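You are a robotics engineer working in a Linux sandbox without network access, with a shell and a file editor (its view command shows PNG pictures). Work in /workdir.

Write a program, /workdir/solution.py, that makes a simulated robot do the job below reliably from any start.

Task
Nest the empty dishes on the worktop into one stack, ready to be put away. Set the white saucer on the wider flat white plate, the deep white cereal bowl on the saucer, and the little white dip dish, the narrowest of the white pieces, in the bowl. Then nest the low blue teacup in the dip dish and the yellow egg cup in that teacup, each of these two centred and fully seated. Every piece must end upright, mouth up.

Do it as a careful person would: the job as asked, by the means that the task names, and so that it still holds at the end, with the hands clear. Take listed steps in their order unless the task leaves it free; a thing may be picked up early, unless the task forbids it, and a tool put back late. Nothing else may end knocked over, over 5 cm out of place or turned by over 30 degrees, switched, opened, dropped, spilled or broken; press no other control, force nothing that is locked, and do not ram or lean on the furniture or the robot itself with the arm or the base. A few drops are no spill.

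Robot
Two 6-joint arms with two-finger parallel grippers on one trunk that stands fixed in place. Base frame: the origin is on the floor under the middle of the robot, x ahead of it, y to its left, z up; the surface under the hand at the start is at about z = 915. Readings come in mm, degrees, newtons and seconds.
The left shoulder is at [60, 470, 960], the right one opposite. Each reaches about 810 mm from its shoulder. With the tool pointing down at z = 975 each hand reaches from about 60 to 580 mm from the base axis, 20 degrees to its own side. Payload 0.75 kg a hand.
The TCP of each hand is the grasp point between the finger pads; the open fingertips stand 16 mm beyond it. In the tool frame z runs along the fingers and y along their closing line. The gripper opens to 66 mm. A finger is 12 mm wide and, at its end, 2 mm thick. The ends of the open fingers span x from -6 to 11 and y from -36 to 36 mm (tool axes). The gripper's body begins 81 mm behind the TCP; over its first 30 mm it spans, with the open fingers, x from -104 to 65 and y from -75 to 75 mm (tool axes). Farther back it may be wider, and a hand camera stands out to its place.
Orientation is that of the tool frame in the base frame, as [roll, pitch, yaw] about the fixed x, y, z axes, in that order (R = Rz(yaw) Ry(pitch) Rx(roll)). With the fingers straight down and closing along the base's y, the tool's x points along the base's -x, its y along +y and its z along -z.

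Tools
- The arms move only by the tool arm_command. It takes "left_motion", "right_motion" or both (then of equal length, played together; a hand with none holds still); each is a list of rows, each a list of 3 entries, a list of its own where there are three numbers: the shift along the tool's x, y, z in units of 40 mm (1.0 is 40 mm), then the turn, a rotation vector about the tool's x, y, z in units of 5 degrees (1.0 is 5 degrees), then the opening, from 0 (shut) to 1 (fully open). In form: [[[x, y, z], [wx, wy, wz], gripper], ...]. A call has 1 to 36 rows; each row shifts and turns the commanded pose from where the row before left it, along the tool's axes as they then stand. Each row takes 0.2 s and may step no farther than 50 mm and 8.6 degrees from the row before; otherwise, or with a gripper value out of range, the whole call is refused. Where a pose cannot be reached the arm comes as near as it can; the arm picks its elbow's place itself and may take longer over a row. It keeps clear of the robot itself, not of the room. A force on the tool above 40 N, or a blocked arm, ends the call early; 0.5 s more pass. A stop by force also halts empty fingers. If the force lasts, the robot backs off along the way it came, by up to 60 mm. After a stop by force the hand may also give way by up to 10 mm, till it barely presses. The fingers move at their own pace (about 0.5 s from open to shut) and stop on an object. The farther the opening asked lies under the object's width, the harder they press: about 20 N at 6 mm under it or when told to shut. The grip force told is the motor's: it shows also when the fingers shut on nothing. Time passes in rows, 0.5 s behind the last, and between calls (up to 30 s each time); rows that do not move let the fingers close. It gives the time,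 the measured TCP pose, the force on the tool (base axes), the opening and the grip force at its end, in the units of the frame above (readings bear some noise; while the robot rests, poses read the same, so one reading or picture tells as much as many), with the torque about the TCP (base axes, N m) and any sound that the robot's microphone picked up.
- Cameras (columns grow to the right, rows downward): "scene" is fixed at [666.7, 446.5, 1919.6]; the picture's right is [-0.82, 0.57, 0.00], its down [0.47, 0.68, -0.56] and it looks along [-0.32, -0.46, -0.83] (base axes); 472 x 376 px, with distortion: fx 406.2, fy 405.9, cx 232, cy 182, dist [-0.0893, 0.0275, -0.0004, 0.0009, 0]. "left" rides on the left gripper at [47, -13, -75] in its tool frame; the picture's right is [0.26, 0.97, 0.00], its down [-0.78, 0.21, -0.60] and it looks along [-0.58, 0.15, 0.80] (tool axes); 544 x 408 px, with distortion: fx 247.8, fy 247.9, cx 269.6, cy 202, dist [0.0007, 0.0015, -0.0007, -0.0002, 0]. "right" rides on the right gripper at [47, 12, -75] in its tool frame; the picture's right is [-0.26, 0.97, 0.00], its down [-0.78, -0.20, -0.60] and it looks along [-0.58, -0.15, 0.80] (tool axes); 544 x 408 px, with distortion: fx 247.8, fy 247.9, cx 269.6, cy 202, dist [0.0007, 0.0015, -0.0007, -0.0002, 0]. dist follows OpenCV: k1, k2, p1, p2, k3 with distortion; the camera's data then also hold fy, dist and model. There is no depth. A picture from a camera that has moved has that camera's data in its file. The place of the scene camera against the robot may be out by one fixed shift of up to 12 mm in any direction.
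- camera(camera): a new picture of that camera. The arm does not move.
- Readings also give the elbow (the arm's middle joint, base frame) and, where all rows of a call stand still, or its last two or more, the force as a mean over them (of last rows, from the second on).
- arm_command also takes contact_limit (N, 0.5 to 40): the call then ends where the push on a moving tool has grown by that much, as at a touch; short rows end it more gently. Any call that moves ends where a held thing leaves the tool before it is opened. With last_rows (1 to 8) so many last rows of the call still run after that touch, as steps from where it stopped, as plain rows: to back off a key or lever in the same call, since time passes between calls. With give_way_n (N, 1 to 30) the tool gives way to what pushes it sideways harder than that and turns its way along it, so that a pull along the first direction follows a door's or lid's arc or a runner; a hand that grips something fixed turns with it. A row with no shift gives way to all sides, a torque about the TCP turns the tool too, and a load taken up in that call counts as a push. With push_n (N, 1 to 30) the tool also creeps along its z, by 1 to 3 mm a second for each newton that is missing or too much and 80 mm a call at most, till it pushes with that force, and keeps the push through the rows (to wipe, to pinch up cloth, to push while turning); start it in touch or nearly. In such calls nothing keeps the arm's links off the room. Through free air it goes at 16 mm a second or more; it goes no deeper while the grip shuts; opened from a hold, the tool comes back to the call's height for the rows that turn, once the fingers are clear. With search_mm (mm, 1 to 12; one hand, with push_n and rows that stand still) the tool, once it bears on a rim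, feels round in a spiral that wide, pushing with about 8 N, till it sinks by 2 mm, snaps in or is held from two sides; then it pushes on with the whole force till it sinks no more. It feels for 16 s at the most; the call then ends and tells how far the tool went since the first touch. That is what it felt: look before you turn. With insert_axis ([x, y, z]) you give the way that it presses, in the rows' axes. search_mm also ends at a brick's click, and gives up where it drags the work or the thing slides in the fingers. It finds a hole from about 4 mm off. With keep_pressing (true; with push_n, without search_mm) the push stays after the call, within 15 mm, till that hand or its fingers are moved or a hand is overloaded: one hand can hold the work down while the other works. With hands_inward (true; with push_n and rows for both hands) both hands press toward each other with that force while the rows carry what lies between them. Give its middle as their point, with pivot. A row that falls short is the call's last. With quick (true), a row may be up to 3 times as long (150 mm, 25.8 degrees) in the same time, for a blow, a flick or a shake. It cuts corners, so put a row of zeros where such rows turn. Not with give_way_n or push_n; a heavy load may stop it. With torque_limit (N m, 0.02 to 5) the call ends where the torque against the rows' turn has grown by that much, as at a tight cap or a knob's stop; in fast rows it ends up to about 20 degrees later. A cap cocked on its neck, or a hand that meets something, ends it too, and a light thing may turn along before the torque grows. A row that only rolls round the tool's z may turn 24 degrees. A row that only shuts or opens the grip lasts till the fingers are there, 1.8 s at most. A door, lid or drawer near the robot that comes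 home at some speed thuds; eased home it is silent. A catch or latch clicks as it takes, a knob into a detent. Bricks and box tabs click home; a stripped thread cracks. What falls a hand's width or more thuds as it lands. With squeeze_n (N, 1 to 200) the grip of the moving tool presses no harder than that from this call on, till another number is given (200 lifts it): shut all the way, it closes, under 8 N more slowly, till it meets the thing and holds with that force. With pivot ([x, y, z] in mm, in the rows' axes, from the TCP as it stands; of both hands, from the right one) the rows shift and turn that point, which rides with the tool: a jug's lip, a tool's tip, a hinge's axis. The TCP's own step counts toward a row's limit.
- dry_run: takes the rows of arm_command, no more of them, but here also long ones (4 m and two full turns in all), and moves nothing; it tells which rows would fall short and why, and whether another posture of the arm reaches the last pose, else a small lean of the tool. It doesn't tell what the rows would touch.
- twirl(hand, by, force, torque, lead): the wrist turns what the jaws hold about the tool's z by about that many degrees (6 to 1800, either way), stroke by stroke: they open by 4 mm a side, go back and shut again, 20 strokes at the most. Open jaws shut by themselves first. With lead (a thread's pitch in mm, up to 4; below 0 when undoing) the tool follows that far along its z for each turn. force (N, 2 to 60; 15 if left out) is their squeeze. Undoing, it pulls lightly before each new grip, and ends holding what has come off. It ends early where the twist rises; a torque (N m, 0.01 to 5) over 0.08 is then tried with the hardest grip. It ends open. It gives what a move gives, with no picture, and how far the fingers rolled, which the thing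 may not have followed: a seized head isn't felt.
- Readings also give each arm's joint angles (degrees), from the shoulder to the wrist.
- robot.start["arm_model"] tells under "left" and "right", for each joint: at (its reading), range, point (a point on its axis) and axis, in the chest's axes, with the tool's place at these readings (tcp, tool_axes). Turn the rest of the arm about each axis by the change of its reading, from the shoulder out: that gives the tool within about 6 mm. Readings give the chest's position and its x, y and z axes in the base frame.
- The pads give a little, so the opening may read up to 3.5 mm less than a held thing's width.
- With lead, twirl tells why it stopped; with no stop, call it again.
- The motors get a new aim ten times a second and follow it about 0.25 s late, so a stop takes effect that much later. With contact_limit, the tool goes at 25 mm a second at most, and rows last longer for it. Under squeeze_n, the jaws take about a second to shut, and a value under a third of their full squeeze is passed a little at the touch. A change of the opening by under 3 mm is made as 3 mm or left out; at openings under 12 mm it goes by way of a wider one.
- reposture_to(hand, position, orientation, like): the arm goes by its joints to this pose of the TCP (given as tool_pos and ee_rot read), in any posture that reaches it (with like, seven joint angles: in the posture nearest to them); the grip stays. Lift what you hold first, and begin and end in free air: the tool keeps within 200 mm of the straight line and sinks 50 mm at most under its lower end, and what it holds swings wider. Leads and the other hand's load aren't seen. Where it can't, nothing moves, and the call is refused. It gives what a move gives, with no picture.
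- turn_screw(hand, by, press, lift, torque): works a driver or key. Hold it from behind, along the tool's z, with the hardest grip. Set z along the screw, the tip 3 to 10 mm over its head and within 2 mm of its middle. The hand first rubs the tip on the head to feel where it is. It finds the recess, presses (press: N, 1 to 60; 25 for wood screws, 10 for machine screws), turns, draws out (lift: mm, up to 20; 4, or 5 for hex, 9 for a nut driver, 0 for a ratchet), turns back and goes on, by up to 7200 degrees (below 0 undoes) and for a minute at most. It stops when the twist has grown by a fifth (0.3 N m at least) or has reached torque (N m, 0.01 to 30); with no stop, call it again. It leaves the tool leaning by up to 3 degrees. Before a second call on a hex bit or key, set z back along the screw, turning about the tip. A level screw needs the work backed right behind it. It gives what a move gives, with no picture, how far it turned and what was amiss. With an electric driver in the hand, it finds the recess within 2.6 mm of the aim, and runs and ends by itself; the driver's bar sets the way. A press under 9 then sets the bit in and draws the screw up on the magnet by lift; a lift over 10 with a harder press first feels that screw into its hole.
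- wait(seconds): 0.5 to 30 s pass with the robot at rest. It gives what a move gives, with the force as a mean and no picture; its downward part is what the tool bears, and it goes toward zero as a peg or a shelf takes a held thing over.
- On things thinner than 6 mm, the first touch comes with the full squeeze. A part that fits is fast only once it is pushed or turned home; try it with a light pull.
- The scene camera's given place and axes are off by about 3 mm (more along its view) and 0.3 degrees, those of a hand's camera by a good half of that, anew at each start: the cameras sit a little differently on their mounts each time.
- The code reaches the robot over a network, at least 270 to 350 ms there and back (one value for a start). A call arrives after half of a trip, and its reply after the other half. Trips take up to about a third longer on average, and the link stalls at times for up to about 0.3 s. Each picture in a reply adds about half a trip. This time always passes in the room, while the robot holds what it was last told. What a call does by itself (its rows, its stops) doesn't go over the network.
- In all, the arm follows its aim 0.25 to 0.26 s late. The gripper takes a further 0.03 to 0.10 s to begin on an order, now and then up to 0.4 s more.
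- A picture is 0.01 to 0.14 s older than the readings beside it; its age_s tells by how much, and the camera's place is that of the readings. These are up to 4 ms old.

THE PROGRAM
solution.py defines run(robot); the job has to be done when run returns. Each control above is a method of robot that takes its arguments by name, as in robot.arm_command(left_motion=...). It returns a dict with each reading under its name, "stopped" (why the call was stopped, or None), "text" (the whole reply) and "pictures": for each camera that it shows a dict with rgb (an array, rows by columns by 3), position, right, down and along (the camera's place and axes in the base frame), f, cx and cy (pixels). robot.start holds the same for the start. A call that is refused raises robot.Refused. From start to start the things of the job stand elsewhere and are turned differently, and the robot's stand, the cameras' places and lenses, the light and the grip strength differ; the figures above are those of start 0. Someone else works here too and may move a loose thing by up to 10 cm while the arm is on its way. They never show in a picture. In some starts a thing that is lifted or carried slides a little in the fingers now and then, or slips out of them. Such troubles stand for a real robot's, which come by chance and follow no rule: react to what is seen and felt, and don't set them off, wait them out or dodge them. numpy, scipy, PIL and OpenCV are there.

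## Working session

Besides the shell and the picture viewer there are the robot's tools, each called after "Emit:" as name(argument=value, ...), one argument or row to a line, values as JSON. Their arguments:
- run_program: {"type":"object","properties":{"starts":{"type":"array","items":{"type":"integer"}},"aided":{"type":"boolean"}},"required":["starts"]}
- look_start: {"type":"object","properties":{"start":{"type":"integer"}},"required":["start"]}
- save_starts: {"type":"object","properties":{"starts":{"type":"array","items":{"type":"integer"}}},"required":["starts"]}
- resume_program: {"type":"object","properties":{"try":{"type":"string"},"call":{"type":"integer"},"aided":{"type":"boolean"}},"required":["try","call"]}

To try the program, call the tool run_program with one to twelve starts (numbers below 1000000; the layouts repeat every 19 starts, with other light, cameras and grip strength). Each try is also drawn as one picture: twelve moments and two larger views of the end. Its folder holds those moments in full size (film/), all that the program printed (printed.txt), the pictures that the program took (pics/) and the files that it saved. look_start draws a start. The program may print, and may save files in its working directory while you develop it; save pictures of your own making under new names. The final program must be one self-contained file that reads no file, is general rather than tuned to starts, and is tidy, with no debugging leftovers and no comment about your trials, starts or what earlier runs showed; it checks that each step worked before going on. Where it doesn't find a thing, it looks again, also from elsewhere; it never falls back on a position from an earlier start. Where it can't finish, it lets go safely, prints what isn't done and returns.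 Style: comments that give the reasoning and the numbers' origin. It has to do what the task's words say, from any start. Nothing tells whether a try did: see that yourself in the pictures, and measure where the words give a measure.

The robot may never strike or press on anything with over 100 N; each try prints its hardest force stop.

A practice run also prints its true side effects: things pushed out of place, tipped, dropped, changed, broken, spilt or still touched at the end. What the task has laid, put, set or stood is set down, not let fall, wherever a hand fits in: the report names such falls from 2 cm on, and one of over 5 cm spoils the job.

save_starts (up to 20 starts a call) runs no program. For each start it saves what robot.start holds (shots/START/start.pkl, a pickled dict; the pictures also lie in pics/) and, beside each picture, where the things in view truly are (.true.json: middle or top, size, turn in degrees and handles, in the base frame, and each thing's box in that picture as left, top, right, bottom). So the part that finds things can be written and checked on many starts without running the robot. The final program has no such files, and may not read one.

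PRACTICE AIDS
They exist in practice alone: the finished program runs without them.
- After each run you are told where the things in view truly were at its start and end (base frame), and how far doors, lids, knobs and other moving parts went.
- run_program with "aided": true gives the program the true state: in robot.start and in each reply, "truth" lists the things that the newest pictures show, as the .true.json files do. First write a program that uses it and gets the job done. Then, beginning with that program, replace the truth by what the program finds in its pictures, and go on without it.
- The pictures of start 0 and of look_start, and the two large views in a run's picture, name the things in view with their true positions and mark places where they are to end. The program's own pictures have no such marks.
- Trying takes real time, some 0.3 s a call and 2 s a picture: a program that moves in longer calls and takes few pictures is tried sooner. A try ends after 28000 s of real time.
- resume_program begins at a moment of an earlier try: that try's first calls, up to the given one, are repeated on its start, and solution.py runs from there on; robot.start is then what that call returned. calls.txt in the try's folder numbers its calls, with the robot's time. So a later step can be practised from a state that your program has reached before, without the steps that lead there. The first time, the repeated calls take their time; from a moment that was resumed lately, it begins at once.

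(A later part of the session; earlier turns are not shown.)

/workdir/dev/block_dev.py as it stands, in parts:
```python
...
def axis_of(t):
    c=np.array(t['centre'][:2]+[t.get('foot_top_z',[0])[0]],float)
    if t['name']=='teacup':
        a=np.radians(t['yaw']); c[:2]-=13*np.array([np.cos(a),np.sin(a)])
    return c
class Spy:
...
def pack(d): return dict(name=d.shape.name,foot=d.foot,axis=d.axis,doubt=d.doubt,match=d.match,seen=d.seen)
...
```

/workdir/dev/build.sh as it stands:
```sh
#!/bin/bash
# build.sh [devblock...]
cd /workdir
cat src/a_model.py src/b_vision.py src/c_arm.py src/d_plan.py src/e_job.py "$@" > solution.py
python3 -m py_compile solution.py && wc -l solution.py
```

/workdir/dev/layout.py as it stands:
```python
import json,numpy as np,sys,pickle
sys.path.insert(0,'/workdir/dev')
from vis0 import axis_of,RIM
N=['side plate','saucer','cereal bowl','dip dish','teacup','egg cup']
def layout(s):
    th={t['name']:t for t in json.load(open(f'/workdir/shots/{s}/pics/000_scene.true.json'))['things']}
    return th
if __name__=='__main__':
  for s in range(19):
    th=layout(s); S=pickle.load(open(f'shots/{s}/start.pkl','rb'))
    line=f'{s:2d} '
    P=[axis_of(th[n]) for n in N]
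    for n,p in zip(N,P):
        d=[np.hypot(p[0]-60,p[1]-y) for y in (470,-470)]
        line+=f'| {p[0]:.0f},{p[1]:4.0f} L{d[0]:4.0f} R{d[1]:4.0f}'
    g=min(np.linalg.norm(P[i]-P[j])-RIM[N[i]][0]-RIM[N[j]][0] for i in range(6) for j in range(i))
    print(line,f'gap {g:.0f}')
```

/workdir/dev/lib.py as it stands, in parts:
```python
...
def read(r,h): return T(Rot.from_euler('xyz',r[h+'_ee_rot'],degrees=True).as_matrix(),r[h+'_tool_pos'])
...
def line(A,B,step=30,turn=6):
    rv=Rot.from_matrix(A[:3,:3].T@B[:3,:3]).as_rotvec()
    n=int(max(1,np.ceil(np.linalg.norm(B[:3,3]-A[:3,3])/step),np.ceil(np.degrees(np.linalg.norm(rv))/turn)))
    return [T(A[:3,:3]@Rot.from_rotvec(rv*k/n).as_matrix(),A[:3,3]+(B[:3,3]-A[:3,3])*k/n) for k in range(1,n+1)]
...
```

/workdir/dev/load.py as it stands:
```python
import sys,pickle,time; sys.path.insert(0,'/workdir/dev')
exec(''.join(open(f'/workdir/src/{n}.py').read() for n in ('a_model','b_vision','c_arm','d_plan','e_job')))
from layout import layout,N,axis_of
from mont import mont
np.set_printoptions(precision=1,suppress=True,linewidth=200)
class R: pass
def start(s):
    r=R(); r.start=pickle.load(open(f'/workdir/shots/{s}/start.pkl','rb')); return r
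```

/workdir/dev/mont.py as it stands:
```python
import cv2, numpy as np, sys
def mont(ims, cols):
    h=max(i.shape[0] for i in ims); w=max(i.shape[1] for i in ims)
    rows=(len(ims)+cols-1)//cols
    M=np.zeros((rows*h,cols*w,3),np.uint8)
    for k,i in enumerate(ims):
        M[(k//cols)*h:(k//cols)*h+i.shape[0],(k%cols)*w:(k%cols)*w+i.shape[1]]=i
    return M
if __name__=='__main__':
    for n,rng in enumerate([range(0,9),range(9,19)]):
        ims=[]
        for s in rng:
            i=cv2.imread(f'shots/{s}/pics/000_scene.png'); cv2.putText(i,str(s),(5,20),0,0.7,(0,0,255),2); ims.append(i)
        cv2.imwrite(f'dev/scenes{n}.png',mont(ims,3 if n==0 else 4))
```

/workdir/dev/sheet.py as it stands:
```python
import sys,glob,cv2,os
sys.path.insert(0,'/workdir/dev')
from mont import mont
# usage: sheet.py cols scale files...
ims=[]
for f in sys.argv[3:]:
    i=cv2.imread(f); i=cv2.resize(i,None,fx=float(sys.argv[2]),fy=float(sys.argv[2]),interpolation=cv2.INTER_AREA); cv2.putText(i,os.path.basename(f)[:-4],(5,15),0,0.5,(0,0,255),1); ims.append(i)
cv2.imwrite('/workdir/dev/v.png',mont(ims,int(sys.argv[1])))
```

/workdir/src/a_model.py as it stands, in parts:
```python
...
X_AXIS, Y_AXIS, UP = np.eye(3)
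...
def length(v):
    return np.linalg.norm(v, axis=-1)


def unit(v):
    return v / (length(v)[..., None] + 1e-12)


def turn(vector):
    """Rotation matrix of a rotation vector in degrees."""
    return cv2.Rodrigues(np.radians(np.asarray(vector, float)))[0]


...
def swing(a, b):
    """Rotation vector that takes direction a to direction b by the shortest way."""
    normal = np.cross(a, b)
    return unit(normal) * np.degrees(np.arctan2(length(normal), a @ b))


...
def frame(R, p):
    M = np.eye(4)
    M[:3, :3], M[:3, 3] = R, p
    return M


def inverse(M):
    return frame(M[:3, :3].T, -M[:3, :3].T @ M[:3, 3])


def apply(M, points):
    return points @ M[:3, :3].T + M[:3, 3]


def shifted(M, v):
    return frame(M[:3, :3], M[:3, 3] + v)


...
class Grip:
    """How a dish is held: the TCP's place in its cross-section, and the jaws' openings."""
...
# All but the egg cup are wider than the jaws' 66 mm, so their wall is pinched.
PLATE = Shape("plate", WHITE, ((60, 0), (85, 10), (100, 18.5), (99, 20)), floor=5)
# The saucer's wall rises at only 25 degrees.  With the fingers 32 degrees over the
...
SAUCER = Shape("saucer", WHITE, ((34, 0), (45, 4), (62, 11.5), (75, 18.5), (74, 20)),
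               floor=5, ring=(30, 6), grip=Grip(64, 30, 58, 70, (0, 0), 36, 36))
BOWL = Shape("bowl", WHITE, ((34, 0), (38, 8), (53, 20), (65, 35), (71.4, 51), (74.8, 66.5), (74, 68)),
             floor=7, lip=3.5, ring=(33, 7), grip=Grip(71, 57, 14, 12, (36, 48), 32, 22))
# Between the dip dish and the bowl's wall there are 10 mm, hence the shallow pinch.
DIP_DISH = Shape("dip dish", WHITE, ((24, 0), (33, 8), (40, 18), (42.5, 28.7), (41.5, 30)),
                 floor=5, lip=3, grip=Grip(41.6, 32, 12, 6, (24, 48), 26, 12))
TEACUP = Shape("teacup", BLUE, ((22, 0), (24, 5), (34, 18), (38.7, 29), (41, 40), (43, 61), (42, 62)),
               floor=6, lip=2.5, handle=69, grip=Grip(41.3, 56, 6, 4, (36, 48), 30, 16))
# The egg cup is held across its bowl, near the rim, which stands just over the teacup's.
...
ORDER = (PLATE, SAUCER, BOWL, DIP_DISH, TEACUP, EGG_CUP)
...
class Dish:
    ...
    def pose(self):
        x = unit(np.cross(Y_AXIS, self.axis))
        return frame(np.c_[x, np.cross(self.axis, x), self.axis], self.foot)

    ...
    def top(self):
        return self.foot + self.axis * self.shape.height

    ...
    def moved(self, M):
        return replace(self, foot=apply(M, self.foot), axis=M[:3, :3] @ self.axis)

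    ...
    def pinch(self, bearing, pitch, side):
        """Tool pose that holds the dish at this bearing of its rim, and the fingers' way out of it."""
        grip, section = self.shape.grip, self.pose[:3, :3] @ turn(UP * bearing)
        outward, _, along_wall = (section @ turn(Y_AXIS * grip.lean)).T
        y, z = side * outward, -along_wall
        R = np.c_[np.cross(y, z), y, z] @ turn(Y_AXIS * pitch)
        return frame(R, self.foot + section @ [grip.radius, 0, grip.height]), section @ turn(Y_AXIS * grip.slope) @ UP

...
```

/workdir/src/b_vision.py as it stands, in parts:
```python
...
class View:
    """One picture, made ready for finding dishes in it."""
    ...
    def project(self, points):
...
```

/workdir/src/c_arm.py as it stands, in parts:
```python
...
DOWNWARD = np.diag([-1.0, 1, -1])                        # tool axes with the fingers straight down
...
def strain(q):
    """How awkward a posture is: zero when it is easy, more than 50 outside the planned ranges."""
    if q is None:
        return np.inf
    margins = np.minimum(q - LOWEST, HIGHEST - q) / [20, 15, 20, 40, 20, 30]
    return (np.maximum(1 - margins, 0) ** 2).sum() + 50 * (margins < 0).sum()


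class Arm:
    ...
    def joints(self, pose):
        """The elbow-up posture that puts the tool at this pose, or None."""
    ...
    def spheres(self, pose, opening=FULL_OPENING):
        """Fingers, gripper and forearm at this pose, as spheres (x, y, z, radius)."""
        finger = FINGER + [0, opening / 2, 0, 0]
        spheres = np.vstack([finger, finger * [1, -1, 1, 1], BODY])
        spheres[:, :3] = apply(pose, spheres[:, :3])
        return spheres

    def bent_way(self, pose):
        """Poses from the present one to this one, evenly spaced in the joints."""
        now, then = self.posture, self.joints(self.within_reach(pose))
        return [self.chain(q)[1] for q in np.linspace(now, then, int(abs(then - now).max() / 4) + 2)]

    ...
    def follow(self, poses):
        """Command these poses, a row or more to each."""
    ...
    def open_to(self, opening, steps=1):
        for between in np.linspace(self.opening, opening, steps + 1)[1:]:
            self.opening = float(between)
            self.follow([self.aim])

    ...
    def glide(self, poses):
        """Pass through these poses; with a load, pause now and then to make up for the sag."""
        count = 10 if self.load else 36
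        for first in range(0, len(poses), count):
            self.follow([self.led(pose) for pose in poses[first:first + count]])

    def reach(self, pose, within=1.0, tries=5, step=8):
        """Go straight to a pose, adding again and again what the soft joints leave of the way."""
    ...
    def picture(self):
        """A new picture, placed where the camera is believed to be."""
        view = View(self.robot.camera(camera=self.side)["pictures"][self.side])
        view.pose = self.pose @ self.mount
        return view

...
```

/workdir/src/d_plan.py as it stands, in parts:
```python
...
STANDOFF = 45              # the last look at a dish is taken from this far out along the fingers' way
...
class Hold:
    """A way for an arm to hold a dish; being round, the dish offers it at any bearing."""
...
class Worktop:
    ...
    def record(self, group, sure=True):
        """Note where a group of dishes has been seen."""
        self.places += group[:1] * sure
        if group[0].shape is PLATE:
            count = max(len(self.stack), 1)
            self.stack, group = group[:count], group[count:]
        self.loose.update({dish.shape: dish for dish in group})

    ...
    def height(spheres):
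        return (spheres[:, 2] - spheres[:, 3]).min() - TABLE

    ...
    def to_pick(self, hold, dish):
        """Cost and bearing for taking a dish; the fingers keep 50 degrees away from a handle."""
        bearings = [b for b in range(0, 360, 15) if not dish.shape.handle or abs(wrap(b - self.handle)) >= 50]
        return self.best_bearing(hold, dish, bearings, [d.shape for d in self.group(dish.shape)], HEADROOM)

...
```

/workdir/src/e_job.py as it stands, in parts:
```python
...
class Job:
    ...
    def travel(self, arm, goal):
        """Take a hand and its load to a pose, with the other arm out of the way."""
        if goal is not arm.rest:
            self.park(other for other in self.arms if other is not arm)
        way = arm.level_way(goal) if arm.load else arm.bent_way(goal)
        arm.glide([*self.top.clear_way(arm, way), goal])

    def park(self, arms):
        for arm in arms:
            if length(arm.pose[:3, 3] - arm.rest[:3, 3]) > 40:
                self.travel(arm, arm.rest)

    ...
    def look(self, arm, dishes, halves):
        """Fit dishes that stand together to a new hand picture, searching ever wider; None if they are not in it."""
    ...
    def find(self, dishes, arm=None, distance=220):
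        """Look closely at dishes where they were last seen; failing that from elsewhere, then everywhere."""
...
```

Emit:
run_program(
  starts=[18],
  aided=true,
)

```text
start 18: the program crashed; ended at 329 s after 184 calls; force stops 0; side effects: none; picture: runs/008_start18/film.png
truly, at the start (base frame, mm): saucer middle [287.0, 715.0, 925.0], turned 153.0 degrees; side plate middle [373.0, 362.0, 925.0], turned -107.0 degrees; cereal bowl middle [306.0, 68.0, 949.0], turned -52.0 degrees; dip dish middle [531.0, 85.0, 930.0], turned 100.0 degrees; teacup middle [521.0, 648.0, 946.0], turned 36.0 degrees; egg cup middle [634.0, 278.0, 946.0], turned 130.0 degrees; ice cube tray middle [540.0, -520.0, 931.0], turned -88.0 degrees; blue dish cloth middle [566.0, -286.0, 919.0], its own corners [[584.0, -289.0, 917.0], [485.0, -355.0, 919.0], [631.0, -343.0, 916.0], [623.0, -198.0, 918.0]], 73% lying open; teaspoon middle [655.0, -530.0, 922.0], turned -80.0 degrees
truly, at the end (base frame, mm): saucer middle [341.0, 365.0, 931.0], turned 73.0 degrees; side plate middle [363.0, 379.0, 925.0], turned -107.0 degrees; cereal bowl middle [335.0, 361.0, 961.0], turned -11.0 degrees; dip dish middle [332.0, 362.0, 950.0], turned 136.0 degrees; teacup middle [521.0, 648.0, 946.0], turned 36.0 degrees; egg cup middle [634.0, 278.0, 946.0], turned 130.0 degrees; ice cube tray middle [540.0, -520.0, 931.0], turned -88.0 degrees; blue dish cloth middle [566.0, -286.0, 919.0], its own corners [[584.0, -289.0, 917.0], [485.0, -355.0, 919.0], [631.0, -343.0, 916.0], [623.0, -198.0, 918.0]], 73% lying open
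truly, parts that move: spray bottle trigger turns from 0 (shut) to 20 (open) degrees: -0 at the start, -0 to -0 on the way, -0 at the end; kettle switch turns from 0 (shut) to 14 (open) degrees: 0 at the start, 0 to 0 on the way, 0 at the end; kettle lid turns from 0 (shut) to 82 (open) degrees: -0 at the start, -0 to -0 on the way, -0 at the end; top drawer slides from 0 (shut) to 575 (open) mm: 0 at the start, 0 to 0 on the way, 0 at the end; left base cupboard door turns from 0 (shut) to 108 (open) degrees: 0 at the start, 0 to 0 on the way, 0 at the end; right base cupboard door turns from 0 (shut) to 108 (open) degrees: 0 at the start, 0 to 0 on the way, 0 at the end
Trying again: the dip dish does not show clearly
Traceback (most recent call last):
  File "solution.py", line 1160, in run
    try: _run(R)
         ~~~~^^^
  File "solution.py", line 1109, in run
    Job(robot).work()
    ~~~~~~~~~~~~~~~^^
  File "solution.py", line 1098, in work
    self.nest(ORDER[len(self.top.stack)])
    ~~~~~~~~~^^^^^^^^^^^^^^^^^^^^^^^^^^^^
  File "solution.py", line 1079, in nest
    self.find(top.stack, hold.arm, 240)
    ~~~~~~~~~^^^^^^^^^^^^^^^^^^^^^^^^^^
  File "solution.py", line 969, in find
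    found = self.examine(dishes, None, 340, swing_round=35) or self.search(dishes)
                                                               ~~~~~~~~~~~^^^^^^^^
  File "solution.py", line 963, in search
    raise Lost(f"the {dishes[-1].shape.name} is nowhere to be seen")
<run_path>.Lost: the bowl is nowhere to be seen
```

```bash
cd /workdir; cut -c1-220 runs/008_start18/trace.txt | head -75; wc -l src/*
```

```text
  5 look sau 0.87/0.90 est [282.6 720.5 915. ] t0.0 true [287. 715. 915.] t0 z935
  7 look tea 0.60/1.00 est [490.6 642.7 915. ] t0.0 true [510.5 640.4 915. ] t0 z977
  9 look pla 0.90/0.83 est [376.3 360.8 915. ] t0.0 true [373. 362. 915.] t0 z935
  11 look egg 0.72/1.00 est [648.  274.7 915. ] t0.0 true [634. 278. 915.] t0 z977
  13 look dip 0.82/1.00 est [529.6  81.3 915. ] t0.0 true [531.  85. 915.] t0 z945
  15 look bow 0.63/1.00 est [309.   66.6 915. ] t0.0 true [306.  68. 915.] t0 z983
   15 plan saucer left 0 1 195 None w 66.0 F [-0.6, 3.1, -10.4] true [287. 715. 915.] t0 z935
  17 look pla 0.95/0.83 est [374.9 362.1 915. ] t0.0 true [373. 362. 915.] t0 z935
  19 look sau 0.82/0.86 est [283.6 719.8 915. ] t0.0 true [287. 715. 915.] t0 z935
  21 look sau 0.52/0.57 est [287.  707.2 915. ] t0.0 true [287. 715. 915.] t0 z935
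   25 near [-0.9  0.1 -0.3] w 36.1 F [1.3, -10.0, -1.6] true [287. 715. 915.] t0 z935
   26 shut w 2.4 F [-1.2, -10.5, 0.8] true [293. 717. 907.] t6 z950
  29 check sau 0.30/0.50 est [281.3 707.4 936.5] t6.4 true [290. 715. 917.] t13 z984
  34 sight sau 0.98/0.25 0.41/0.51 est [377.3 362.6 960.5] t3.4 true [386. 362. 950.] t9 z1002 rel [11.7  5.4 55.4] true [13.  0.]
   39 to 23 [ 0.  -0.5  1.7] w 2.2 F [-0.3, -1.1, -12.4] true [375. 357. 931.] t10 z985
  40 sight sau 0.96/0.38 0.36/0.51 est [366.3 357.9 943.3] t3.6 true [375. 357. 931.] t9 z986 rel [ 1.7  1.8 38.2] true [ 2. -5.]
   43 to 19 [ 0.1  0.6 -0.8] w 2.2 F [0.5, -1.5, -2.8] true [373. 354. 929.] t10 z984
  44 sight sau 0.96/0.38 0.40/0.51 est [365.4 354.6 942.9] t4.0 true [373. 354. 929.] t10 z984 rel [ 0.5 -1.1 37.8] true [ 0. -8.]
   49 to 5 [1.2 0.  0. ] w 2.2 F [1.9, 1.1, -11.3] true [373. 356. 914.] t9 z966
  50 sight sau 0.94/0.35 0.39/0.44 est [364.8 355.7 927.1] t2.9 true [373. 356. 914.] t9 z967 rel [ 0.7  1.  22. ] true [ 0. -6.]
   53 seat [-0.2 -0.   1.1] w 2.0 F [0.0, -2.0, 4.7] true [373. 354. 914.] t6 z954
  54 sight sau 0.77/0.39 0.24/0.44 est [363.6 353.6 919.2] t3.7 true [373. 354. 914.] t5 z954 rel [-1. -0. 14.] true [ 0. -8.]
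   57 open w 35.2 F [-3.3, -0.9, 6.0] true [369. 361. 913.] t9 z965
  62 look sau 0.84/0.81 0.57/0.88 est [361.2 369.8 923.3] t4.4 true [359. 378. 921.] t0 z941 rel [-0.7 -0.3 18.1] true [-4.  0.]
   62 plan bowl left 0 -1 165 None w 66.0 F [-1.8, 1.5, -9.4] true [306.  68. 915.] t0 z983
  64 look sau 0.47/0.81 0.93/0.92 est [350.1 370.4 923.9] t4.0 true [359. 378. 921.] t0 z941 rel [-0.9 -0.3 18.8] true [-4.  0.]
  66 look bow 0.55/0.90 est [301.8  63.8 915. ] t0.0 true [306.  68. 915.] t0 z983
  69 look bow 0.53/0.74 est [299.7  65.7 915. ] t0.0 true [306.  68. 915.] t0 z983
   78 near [ 1.2 -0.5  4. ] w 31.9 F [2.1, -8.1, -2.5] true [306.  68. 915.] t0 z983
   79 shut w 10.6 F [2.9, -4.9, 0.6] true [306.  74. 913.] t2 z987
  82 check bow 0.53/0.46 est [288.   67.  939.3] t8.6 true [304.  73. 923.] t7 z1017
  87 sight bow 0.90/0.35 0.41/0.83 0.68/0.43 est [351.6 372.8 963.8] t1.3 true [354. 381. 958.] t2 z1032 rel [-6.7  4.1 74.2] true [-5.  3.]
   89 to 23 [-0.8  0.2  0.4] w 9.2 F [1.2, -2.9, 4.8] true [362. 376. 947.] t1 z1018
  90 sight bow 0.86/0.32 0.40/0.49 0.68/0.43 est [360.7 367.6 952.4] t1.3 true [362. 377. 947.] t1 z1018 rel [ 0.8 -0.2 63. ] true [ 3. -1.]
   91 to 19 [-0.1 -0.8  0.9] w 9.2 F [-1.9, 0.0, 2.2] true [362. 378. 939.] t2 z1014
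  92 sight bow 0.89/0.31 0.40/0.55 0.70/0.41 est [360.4 368.8 948.2] t0.7 true [361. 378. 939.] t2 z1014 rel [-0.4  1.8 58.9] true [2. 0.]
   96 to 5 [ 0.4 -0.2  1.1] w 9.2 F [-1.2, 4.1, -1.3] true [362. 377. 925.] t2 z999
  97 sight bow 0.64/0.31 0.79/0.46 0.71/0.38 est [361.  368.7 937.8] t1.4 true [362. 377. 925.] t2 z999 rel [ 1.7 -1.7 48.9] true [ 3. -1.]
   100 seat [-1.8  1.5 -4.9] w 10.1 F [-3.0, -0.3, 19.4] true [363. 376. 923.] t3 z1002
  101 sight bow 0.85/0.31 0.73/0.46 0.50/0.39 est [365.5 369.4 930.1] t2.2 true [363. 376. 923.] t3 z1003 rel [ 5.8 -1.7 41.4] true [ 4. -2.]
   104 open w 22.9 F [0.9, 0.8, 5.6] true [359. 372. 919.] t7 z1011
  109 look bow 0.67/0.99 0.46/1.00 0.40/0.92 est [361.2 368.5 927.8] t2.2 true [355. 372. 927.] t0 z995 rel [-0.6 -3.9 38.9] true [-4. -6.]
   109 plan dip dish left -12 -1 180 None w 66.0 F [-0.4, -0.5, -10.6] true [531.  85. 915.] t0 z945
  111 look bow 0.43/0.93 0.73/1.00 0.72/0.93 est [346.9 363.8 927.9] t1.9 true [355. 372. 927.] t0 z995 rel [ 0.9 -3.7 39.1] true [-4. -6.]
  113 look dip 0.72/1.00 est [520.3  76.  915. ] t0.0 true [531.  85. 915.] t0 z945
  115 look dip 0.61/1.00 est [524.4  84.5 915. ] t0.0 true [531.  85. 915.] t0 z945
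   122 near [-0.4 -0.2  0.2] w 26.0 F [4.7, -4.9, 7.0] true [531.  85. 915.] t0 z945
   123 shut w 11.0 F [-8.1, 7.3, 1.1] true [531.  85. 915.] t0 z945
  126 check dip 0.63/0.75 est [519.5  88.1 931.2] t12.1 true [531.  88. 917.] t13 z968
  130 sight dip 0.43/0.27 0.92/0.18 0.52/0.42 0.41/0.68 est [ 347.5  364.5 1022. ] t0.5 true [ 355.  372. 1006.] t8 z1051 rel [  1.   -1.2 109.6] true [0. 0.]
   132 to 71 [ 0.4 -0.1 -0.6] w 3.3 F [1.8, -0.5, 7.2] true [354. 373. 991.] t8 z1036
  133 sight dip 0.52/0.28 0.89/0.24 0.65/0.46 0.43/0.69 est [ 348.1  364.7 1005.1] t2.6 true [354. 374. 990.] t8 z1035 rel [-0.9  3.5 92.6] true [-1.  2.]
   134 to 34 [-0.4 -0.2 -1. ] w 3.3 F [1.5, -1.8, 7.5] true [355. 370. 957.] t8 z999
  135 sight dip 0.37/0.29 0.84/0.35 0.70/0.40 0.66/0.68 est [350.9 362.4 967.7] t4.0 true [355. 370. 957.] t8 z999 rel [-0.3 -1.3 55.2] true [ 0. -2.]
   138 to 5 [-0.3  0.8 -0.9] w 3.5 F [0.7, -5.8, 16.5] true [359. 370. 932.] t8 z976
  139 sight dip 0.26/0.24 0.72/0.34 0.27/0.32 0.46/0.67 est [356.1 362.8 938.2] t1.7 true [359. 370. 932.] t8 z976 rel [ 5.9 -0.2 25.7] true [8. 1.]
   142 seat [ 0.3 -0.7 -2.2] w 4.2 F [12.6, -6.3, 15.6] true [355. 370. 930.] t10 z978
  143 sight dip 0.28/0.24 0.68/0.35 0.26/0.32 0.47/0.67 est [356.  365.2 933.8] t4.4 true [354. 371. 930.] t10 z979 rel [ 7.3  0.1 21.5] true [5. 1.]
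   146 open w 12.1 F [0.8, -2.2, 8.6] true [342. 370. 926.] t16 z985
  151 look dip 0.19/0.99 0.37/1.00 0.56/0.80 0.49/0.59 est [331.2 356.8 934.1] t6.8 true [332. 362. 935.] t0 z965 rel [ 1.   2.9 21.9] true [-3.  1.]
  153 look dip 0.22/0.87 0.56/0.96 0.62/0.96 0.68/1.00 est [344.  346.9 933.6] t4.3 true [332. 362. 935.] t0 z965 rel [ 4.1  2.6 21.2] true [-3.  1.]
  155 look dip 0.17/0.94 0.32/1.00 0.60/0.83 0.90/0.55 est [329.5 356.9 931.8] t2.7 true [332. 362. 935.] t0 z965 rel [ 0.5  1.9 19.4] true [-3.  1.]
## 155 Trying again: the dip dish does not show clearly
   155 plan dip dish left 0 -1 210 None w 66.0 F [11.2, -6.0, 8.0] true [332. 362. 935.] t0 z965
  157 look bow 0.89/0.95 0.08/0.23 0.17/0.77 est [368.6 350.4 928.1] t1.8 true [335. 361. 927.] t0 z995 rel [ 2.  -3.6 39.5] true [-6. -4.]
  159 look bow 0.19/1.00 0.60/0.87 0.71/0.95 est [333.2 346.1 928.2] t1.7 true [335. 361. 927.] t0 z995 rel [ 2.5 -3.7 39.8] true [-6. -4.]
  163 look bow 0.40/0.66 0.29/0.93 0.28/0.86 est [1022.8 -114.4  928.1] t1.8 true [335. 361. 927.] t0 z995 rel [ 1.9 -3.8 39.6] true [-6. -4.]
  166 look bow 0.38/1.00 0.36/1.00 0.32/1.00 est [970.4 110.  928.1] t1.8 true [335. 361. 927.] t0 z995 rel [ 2.  -3.8 39.6] true [-6. -4.]
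  169 look bow 0.35/1.00 0.44/1.00 0.24/1.00 est [ 572.4 -365.8  928. ] t1.9 true [335. 361. 927.] t0 z995 rel [ 2.  -4.2 39.5] true [-6. -4.]
  171 look bow 0.31/0.88 0.43/1.00 0.32/0.63 est [ 569.6 -362.4  928. ] t1.7 true [335. 361. 927.] t0 z995 rel [ 1.9 -3.8 39.4] true [-6. -4.]
  173 look bow 0.45/0.65 0.40/0.80 0.31/0.94 est [ 657.4 -267.4  928.1] t1.9 true [335. 361. 927.] t0 z995 rel [ 1.8 -3.9 39.4] true [-6. -4.]
  175 look bow 0.13/0.91 0.22/1.00 0.36/0.83 est [ 507.2 -411.8  928.2] t1.9 true [335. 361. 927.] t0 z995 rel [ 2.  -4.1 39.7] true [-6. -4.]
  178 look bow 0.25/0.78 0.36/0.87 0.32/0.94 est [ 718.9 -224.7  928.1] t1.8 true [335. 361. 927.] t0 z995 rel [ 1.9 -3.9 39.5] true [-6. -4.]
  180 look bow 0.21/0.39 0.00/0.00 0.78/0.79 est [314.3 350.1 927.9] t1.6 true [335. 361. 927.] t0 z995 rel [ 2.  -3.8 39.4] true [-6. -4.]
  182 look bow 0.21/0.33 0.60/0.21 0.90/0.44 est [323.5 347.5 928.1] t1.8 true [335. 361. 927.] t0 z995 rel [ 2.1 -4.4 39.6] true [-6. -4.]
  229 src/a_model.py
  277 src/b_vision.py
  182 src/c_arm.py
  186 src/d_plan.py
  235 src/e_job.py
 1109 total
```

```bash
cd /workdir; d=runs/008_start18; python3 dev/sheet.py 3 1 $d/fit021* $d/fit029* $d/fit034* $d/fit050* $d/fit054* $d/fit062* $d/fit069* $d/fit082* $d/fit097*
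```

```text
(no output)
```

View /workdir/dev/v.png

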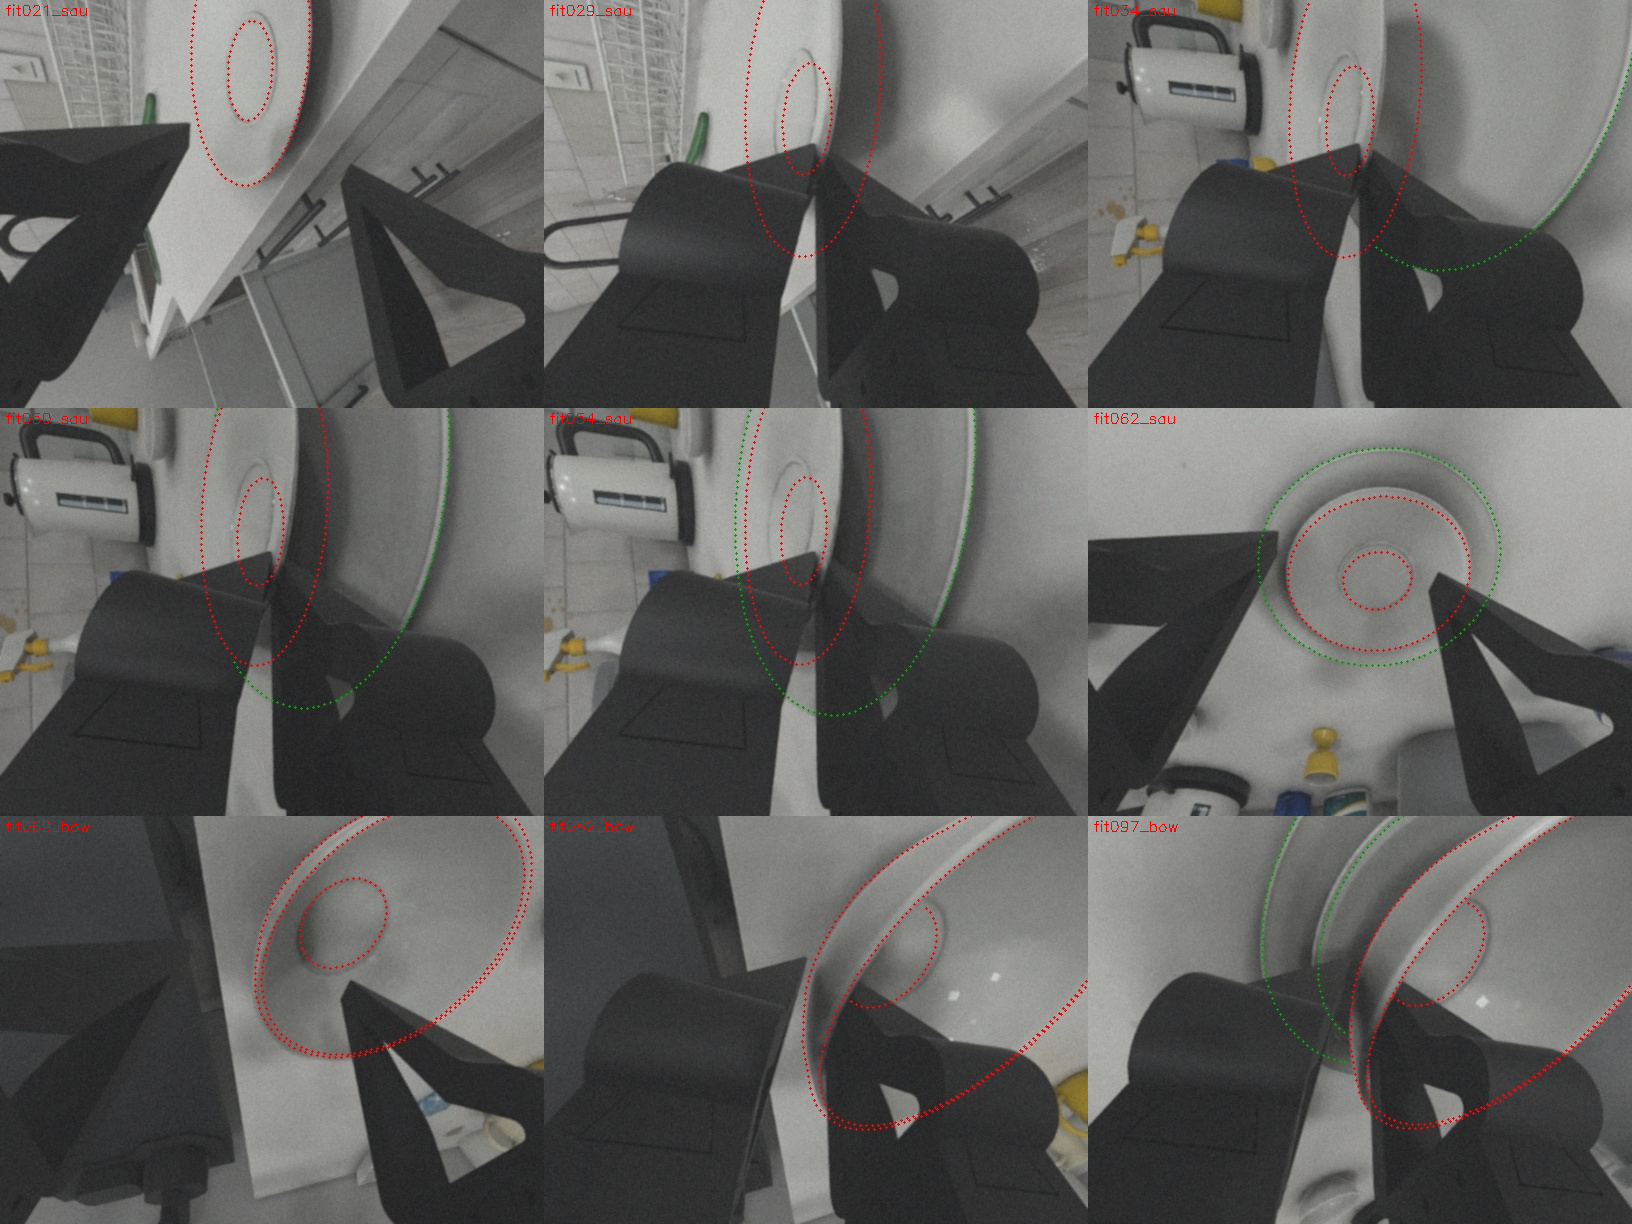

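```bash
cd /workdir; d=runs/008_start18; python3 dev/sheet.py 3 1 $d/fit115* $d/fit126* $d/fit130* $d/fit135* $d/fit143* $d/fit151* 
```

```text
(no output)
```

View /workdir/dev/v.png

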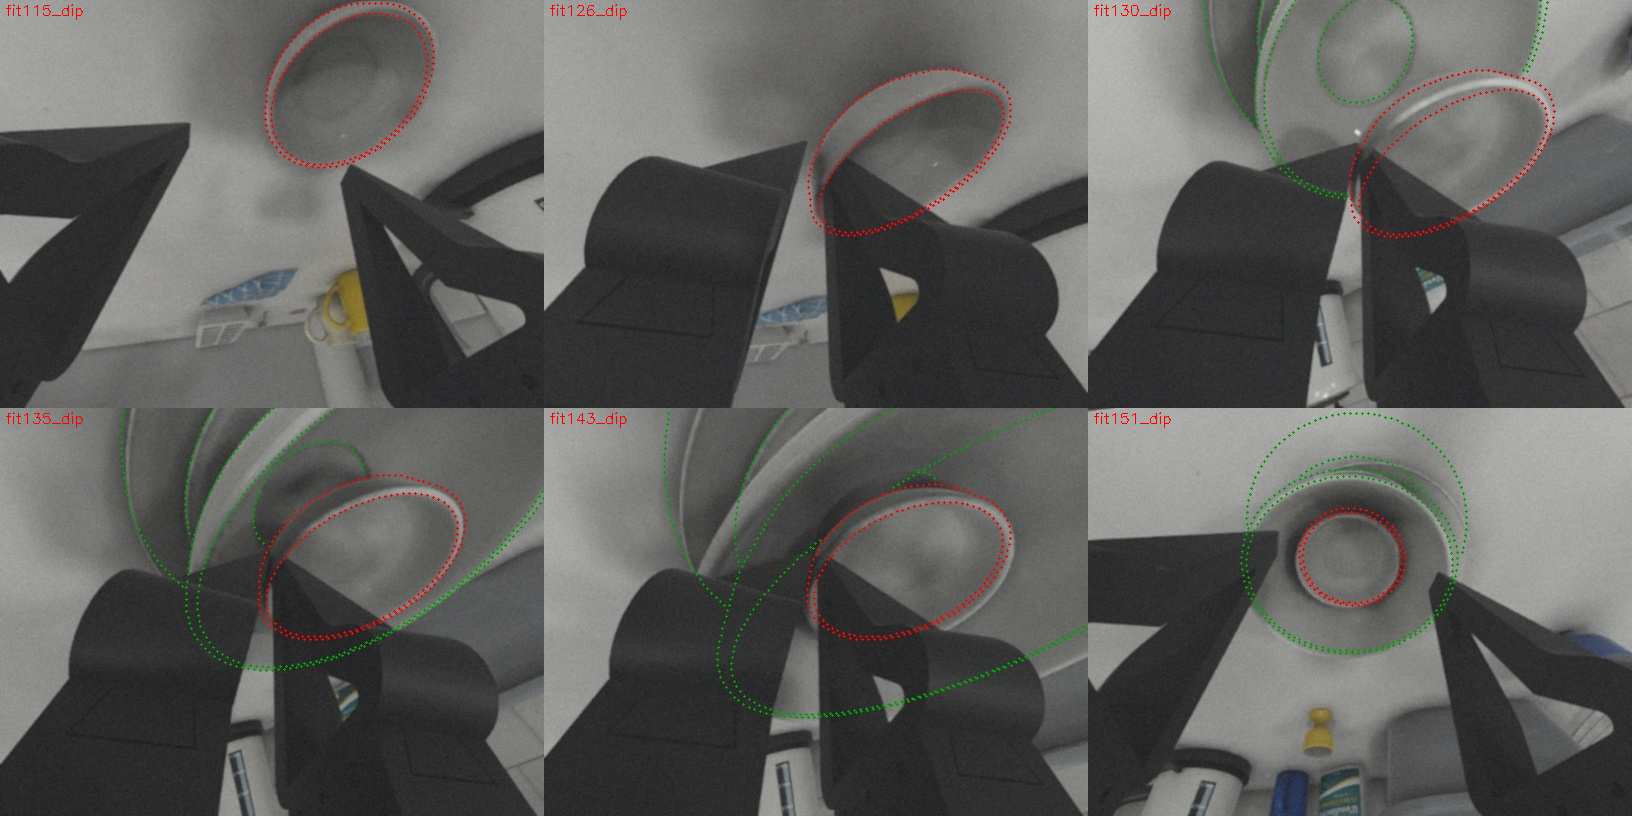

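```bash
cd /workdir; cat > dev/block_finger.py <<'E'

import pickle
def run(robot):
    J=Job(robot); L,R=J.arms; J.park(J.arms); out=[]
    P=frame(turn(UP*55)@turn(Y_AXIS*-10)@DOWNWARD,[260,-170,1190]); R.glide(R.bent_way(P)); R.reach(P,3,2)
    C=R.pose@R.mount; ray=C[:3,:3]@unit(np.array([0.02,-0.15,1])); centre=C[:3,3]+ray*200
    print(centre)
    for face in (X_AXIS,-X_AXIS,Y_AXIS):
        best=(1e9,None)
        for spin in range(0,360,10):
            Rm=turn(ray*spin)@turn(swing(face,-ray)) if abs(face@ray)<.999 else None
            G=frame(Rm,centre+Rm[:,2]*25)
            a,b=L.spheres(G),R.spheres(R.pose)
            gap=(length(a[:,None,:3]-b[:,:3])-a[:,3:]-b[:,3]).min()
            c=strain(L.joints(G))+max(0,50-gap)+max(0,95-J.top.height(a))
            if c<best[0]: best=(c,G)
        print(face,best[0],L.joints(best[1]))
        if best[0]>40: continue
        G=best[1]; back=shifted(G,[0,120,30])
        L.glide(L.bent_way(back)); L.reach(G,2,3,30)
        for w in (66,0):
            L.open_to(w); v=R.picture(); out.append(dict(face=face,w=w,pic=v.picture,pose=v.pose,tool=L.pose))
        L.opening=66.; L.reach(back,5,1,30)
    pickle.dump(out,open('log.pkl','wb'))
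E
dev/build.sh dev/block_finger.py
```

```text
1133 solution.py
```

Emit:
run_program(
  starts=[0],
  aided=true,
)

```text
start 0: the program ran to its end; ended at 66 s after 32 calls; force stops 0; side effects: none; picture: runs/009_start0/film.png
truly, at the start (base frame, mm): saucer middle [435.0, 256.0, 925.0], turned 111.0 degrees; side plate middle [312.0, -138.0, 925.0], turned 7.0 degrees; cereal bowl middle [364.0, -496.0, 949.0], turned -12.0 degrees; dip dish middle [497.0, -333.0, 930.0], turned 86.0 degrees; teacup middle [485.0, 70.0, 946.0], turned -159.0 degrees; egg cup middle [666.0, -251.0, 946.0], turned -85.0 degrees; dish brush middle [530.0, 530.0, 935.0], turned 88.0 degrees
truly, at the end (base frame, mm): saucer middle [435.0, 256.0, 925.0], turned 111.0 degrees; side plate middle [312.0, -138.0, 925.0], turned 7.0 degrees; cereal bowl middle [364.0, -496.0, 949.0], turned -12.0 degrees; dip dish middle [497.0, -333.0, 930.0], turned 86.0 degrees; teacup middle [485.0, 70.0, 946.0], turned -159.0 degrees; egg cup middle [666.0, -251.0, 946.0], turned -85.0 degrees
[ 303.05434451 -122.24427282 1100.2460508 ]
[1. 0. 0.] 0.0 [ -61.28226573   29.51847946   61.94170215  -41.76387521   37.72765136
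 -104.50282085]
[-1. -0. -0.] 0.2381657091799607 [-58.65777371  36.70361065  47.23955515 -43.29189116  56.77471396
  74.14420768]
[0. 1. 0.] 10.330959716605529 [-73.22016461  26.26652512  80.04141467 114.8735101   22.91696063
   8.65466093]
```

```bash
cd /workdir/dev; cat > tfinger.py <<'E'
from load import *
L=pickle.load(open('../runs/009_start0/log.pkl','rb')); ims=[]
for d in L:
    v=View(d['pic']); v.pose=d['pose']; T=d['tool']; k=3.5
    a=np.arange(-90,90,1/k); z=np.arange(-130,40,1/k); A,Z=np.meshgrid(a,z)
    P=np.stack([0*A,A,Z],-1) if d['face'][0] else np.stack([A,0*A+d['w']/2,Z],-1)
    uv=v.project(apply(T,P)).astype(np.float32)
    im=cv2.remap(d['pic']['rgb'][:,:,::-1].copy(),uv,None,cv2.INTER_CUBIC)
    im=(255*(im/255.)**0.6).astype(np.uint8)
    for g in range(-90,90,10): cv2.line(im,(int((g+90)*k),0),(int((g+90)*k),im.shape[0]),(0,0,255) if g==0 else (200,150,0),1) if g%20==0 else None
    for g in range(-120,40,20): cv2.line(im,(0,int((g+130)*k)),(im.shape[1],int((g+130)*k)),(0,0,255) if g==0 else (200,150,0),1)
    ims.append(im)
cv2.imwrite('v.png',mont([ims[i] for i in (0,2,4,1,3,5)],3))
E
python3 tfinger.py
```

```text
(no output)
```

View /workdir/dev/v.png

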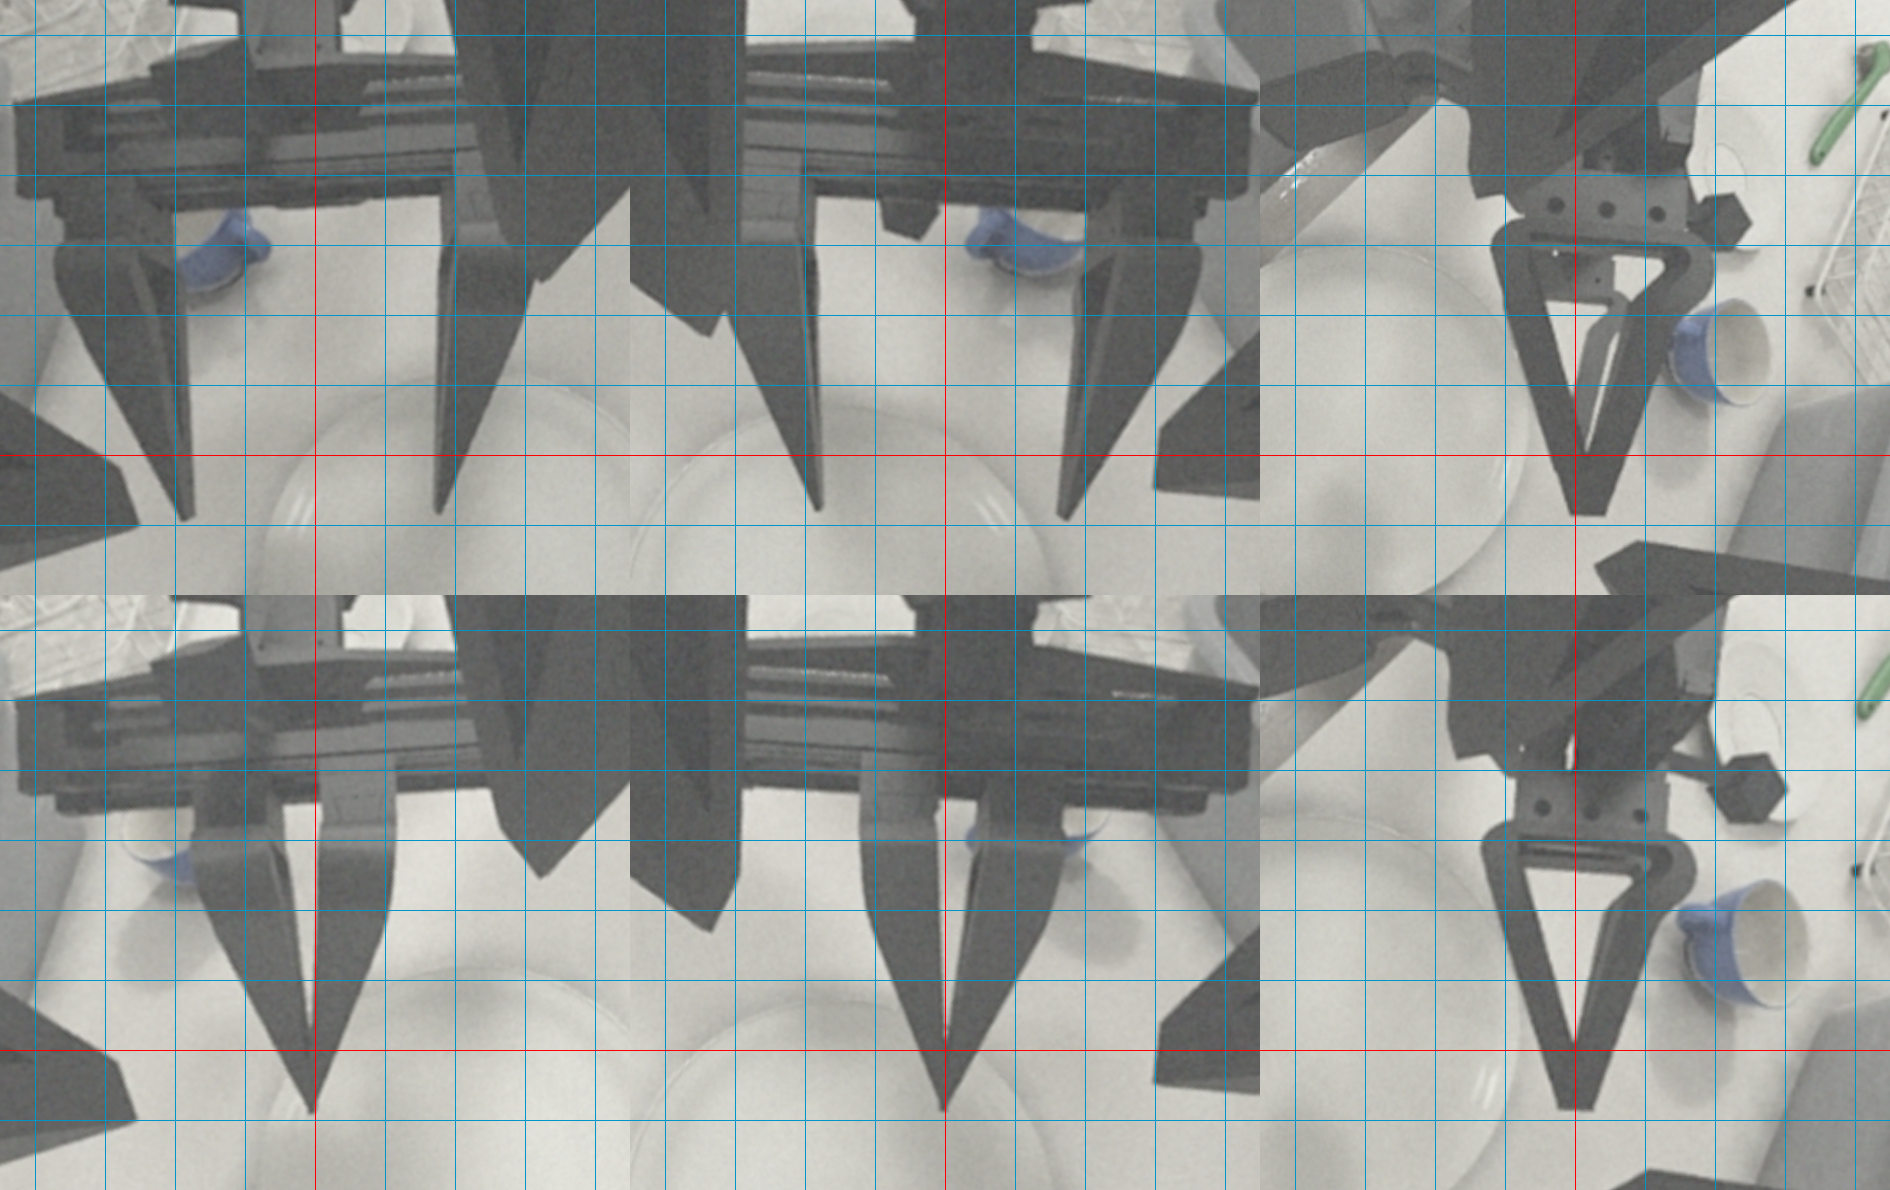

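```bash
cd /workdir; python3 - <<'E'
p='src/a_model.py'; s=open(p).read()
s=s.replace("(99, 20)), floor=5)","(99, 20)), floor=6)").replace("floor=5, ring=(30, 6)","floor=6, ring=(30, 6)").replace("floor=7, lip=3.5, ring=(33, 7)","floor=8, lip=3.5, ring=(33, 8)").replace("floor=5, lip=3,","floor=8, lip=3,").replace("floor=6, lip=2.5, handle","floor=7, lip=2.5, handle")
open(p,'w').write(s)
E
cat > dev/block_pinch.py <<'E'

def trial(J,R,a,sh,tip,lean,pitch,side,bearing,op,slope,inside=False,rel=16):
    top=J.top
    # tip = (r,z) of the point midway between the fingertips
    g=Grip(tip[0]+16*np.sin(np.radians(lean)),tip[1]+16*np.cos(np.radians(lean))*np.cos(np.radians(pitch)),lean,slope,(0,0),op,rel)
    object.__setattr__(sh,'grip',g)
    d=J.find([top.loose[sh]],a)[0]
    pose,out=d.pinch(bearing,pitch,side)
    J.travel(a,shifted(pose,out*STANDOFF)); a.reach(shifted(pose,out*STANDOFF),4,2)
    f=J.look(a,[d],(20,))
    if not f: R.p('unseen'); return
    d=f[0]; pose,out=d.pinch(bearing,pitch,side); a.opening=float(op)
    a.reach(shifted(pose,out*32),1.5); a.reach(shifted(pose,out*8),2,1); rest=a.reach(pose)
    def st(tag,pic=False):
        if pic:
            v=a.picture(); R.log.append(dict(n=R.n,fn='hand',tag=tag,name=sh.name,pic=v.picture,pose=v.pose,tool=a.pose,side=a.side,truth=dict(R.truth),grip=(tip,lean,pitch,side,bearing,inside),load=pack(d.moved(inverse(pose))),w=R.last[a.side+'_grip_width']))
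        t=R.t(sh); return f" | {tag} w{R.last[a.side+'_grip_width']:.1f} t{t['tilt']} {np.round(np.array(t['centre'])-c0).astype(int)}"
    c0=np.array(R.t(sh)['centre']); s=f"{sh.name[:3]} tip{tip} l{lean} p{pitch} s{side} rest{rest}"
    a.open_to(66 if inside else 0); a.follow([a.aim]*3); s+=st('shut')
    try:
        a.reach(shifted(pose,UP*35),4,2,5); s+=st('up',True)
        P=a.aim; a.follow([shifted(P,v) for v in ([0,20,5],[0,40,10],[0,20,5],[0,0,0],[0,-20,0],[0,0,0])]*2); a.reply=R.wait(seconds=6); s+=st('moved',True)
        a.reach(shifted(pose,UP*10),2,2,5); a.reach(shifted(pose,UP*1),1.5,2,3); s+=st('down')
    except Setback as e: s+=' STOP '+str(e)[:80]
    a.open_to(rel); s+=st('open')
    a.reach(shifted(a.pose,out*45),5,1,5); a.open_to(66); s+=st('out')
    R.p(s); top.loose[sh]=d
def run(robot):
    R=Spy(robot); J=Job(R); top=J.top; L,A=J.arms; Job.note=lambda *a:None
    try:
        for sh in ORDER: top.record([Dish(sh,axis_of(R.t(sh)))])
        J.park(J.arms)
        for tip,lean,pitch,side in [((39.5,21),14,0,1),((39.5,21),4,0,-1),((38.5,17),14,0,1),((38.5,17),4,0,1),((38.5,17),24,0,1),((39.5,20),8,-24,1)]:
            trial(J,R,A,DIP_DISH,tip,lean,pitch,side,190 if pitch==0 else 150,26,6)
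        trial(J,R,A,DIP_DISH,(0,12),0,0,1,100,44,0,True,44)
        trial(J,R,A,DIP_DISH,(0,13),0,-24,1,105,44,0,True,44)
        for tip,lean,pitch,side in [((70.5,54),14,0,1),((69.5,49),16,0,-1),((67.5,42),20,0,1)]:
            trial(J,R,A,BOWL,tip,lean,pitch,side,180 if side==1 else 200,32,12,rel=22)
        for tip,lean,pitch,side in [((40.5,48),8,-12,-1),((40,41),10,-12,-1),((40.5,46),8,-36,-1)]:
            trial(J,R,L,TEACUP,tip,lean,pitch,side,130 if pitch>-20 else 120,30,4) if 0 else trial(J,R,L,TEACUP,tip,lean,pitch,side,top.to_pick(Hold(L,pitch,side),top.loose[TEACUP])[1],30,4)
        for tip,lean,side in [((66,21),52,-1),((64,20),52,1),((66,20),46,-1)]:
            trial(J,R,L,SAUCER,tip,lean,0,side,195,30,lean+14,rel=26)
    finally:
        pickle.dump(R.log,open('log.pkl','wb'))
E
dev/build.sh dev/block_dev.py dev/block_pinch.py
```

```text
1209 solution.py
```

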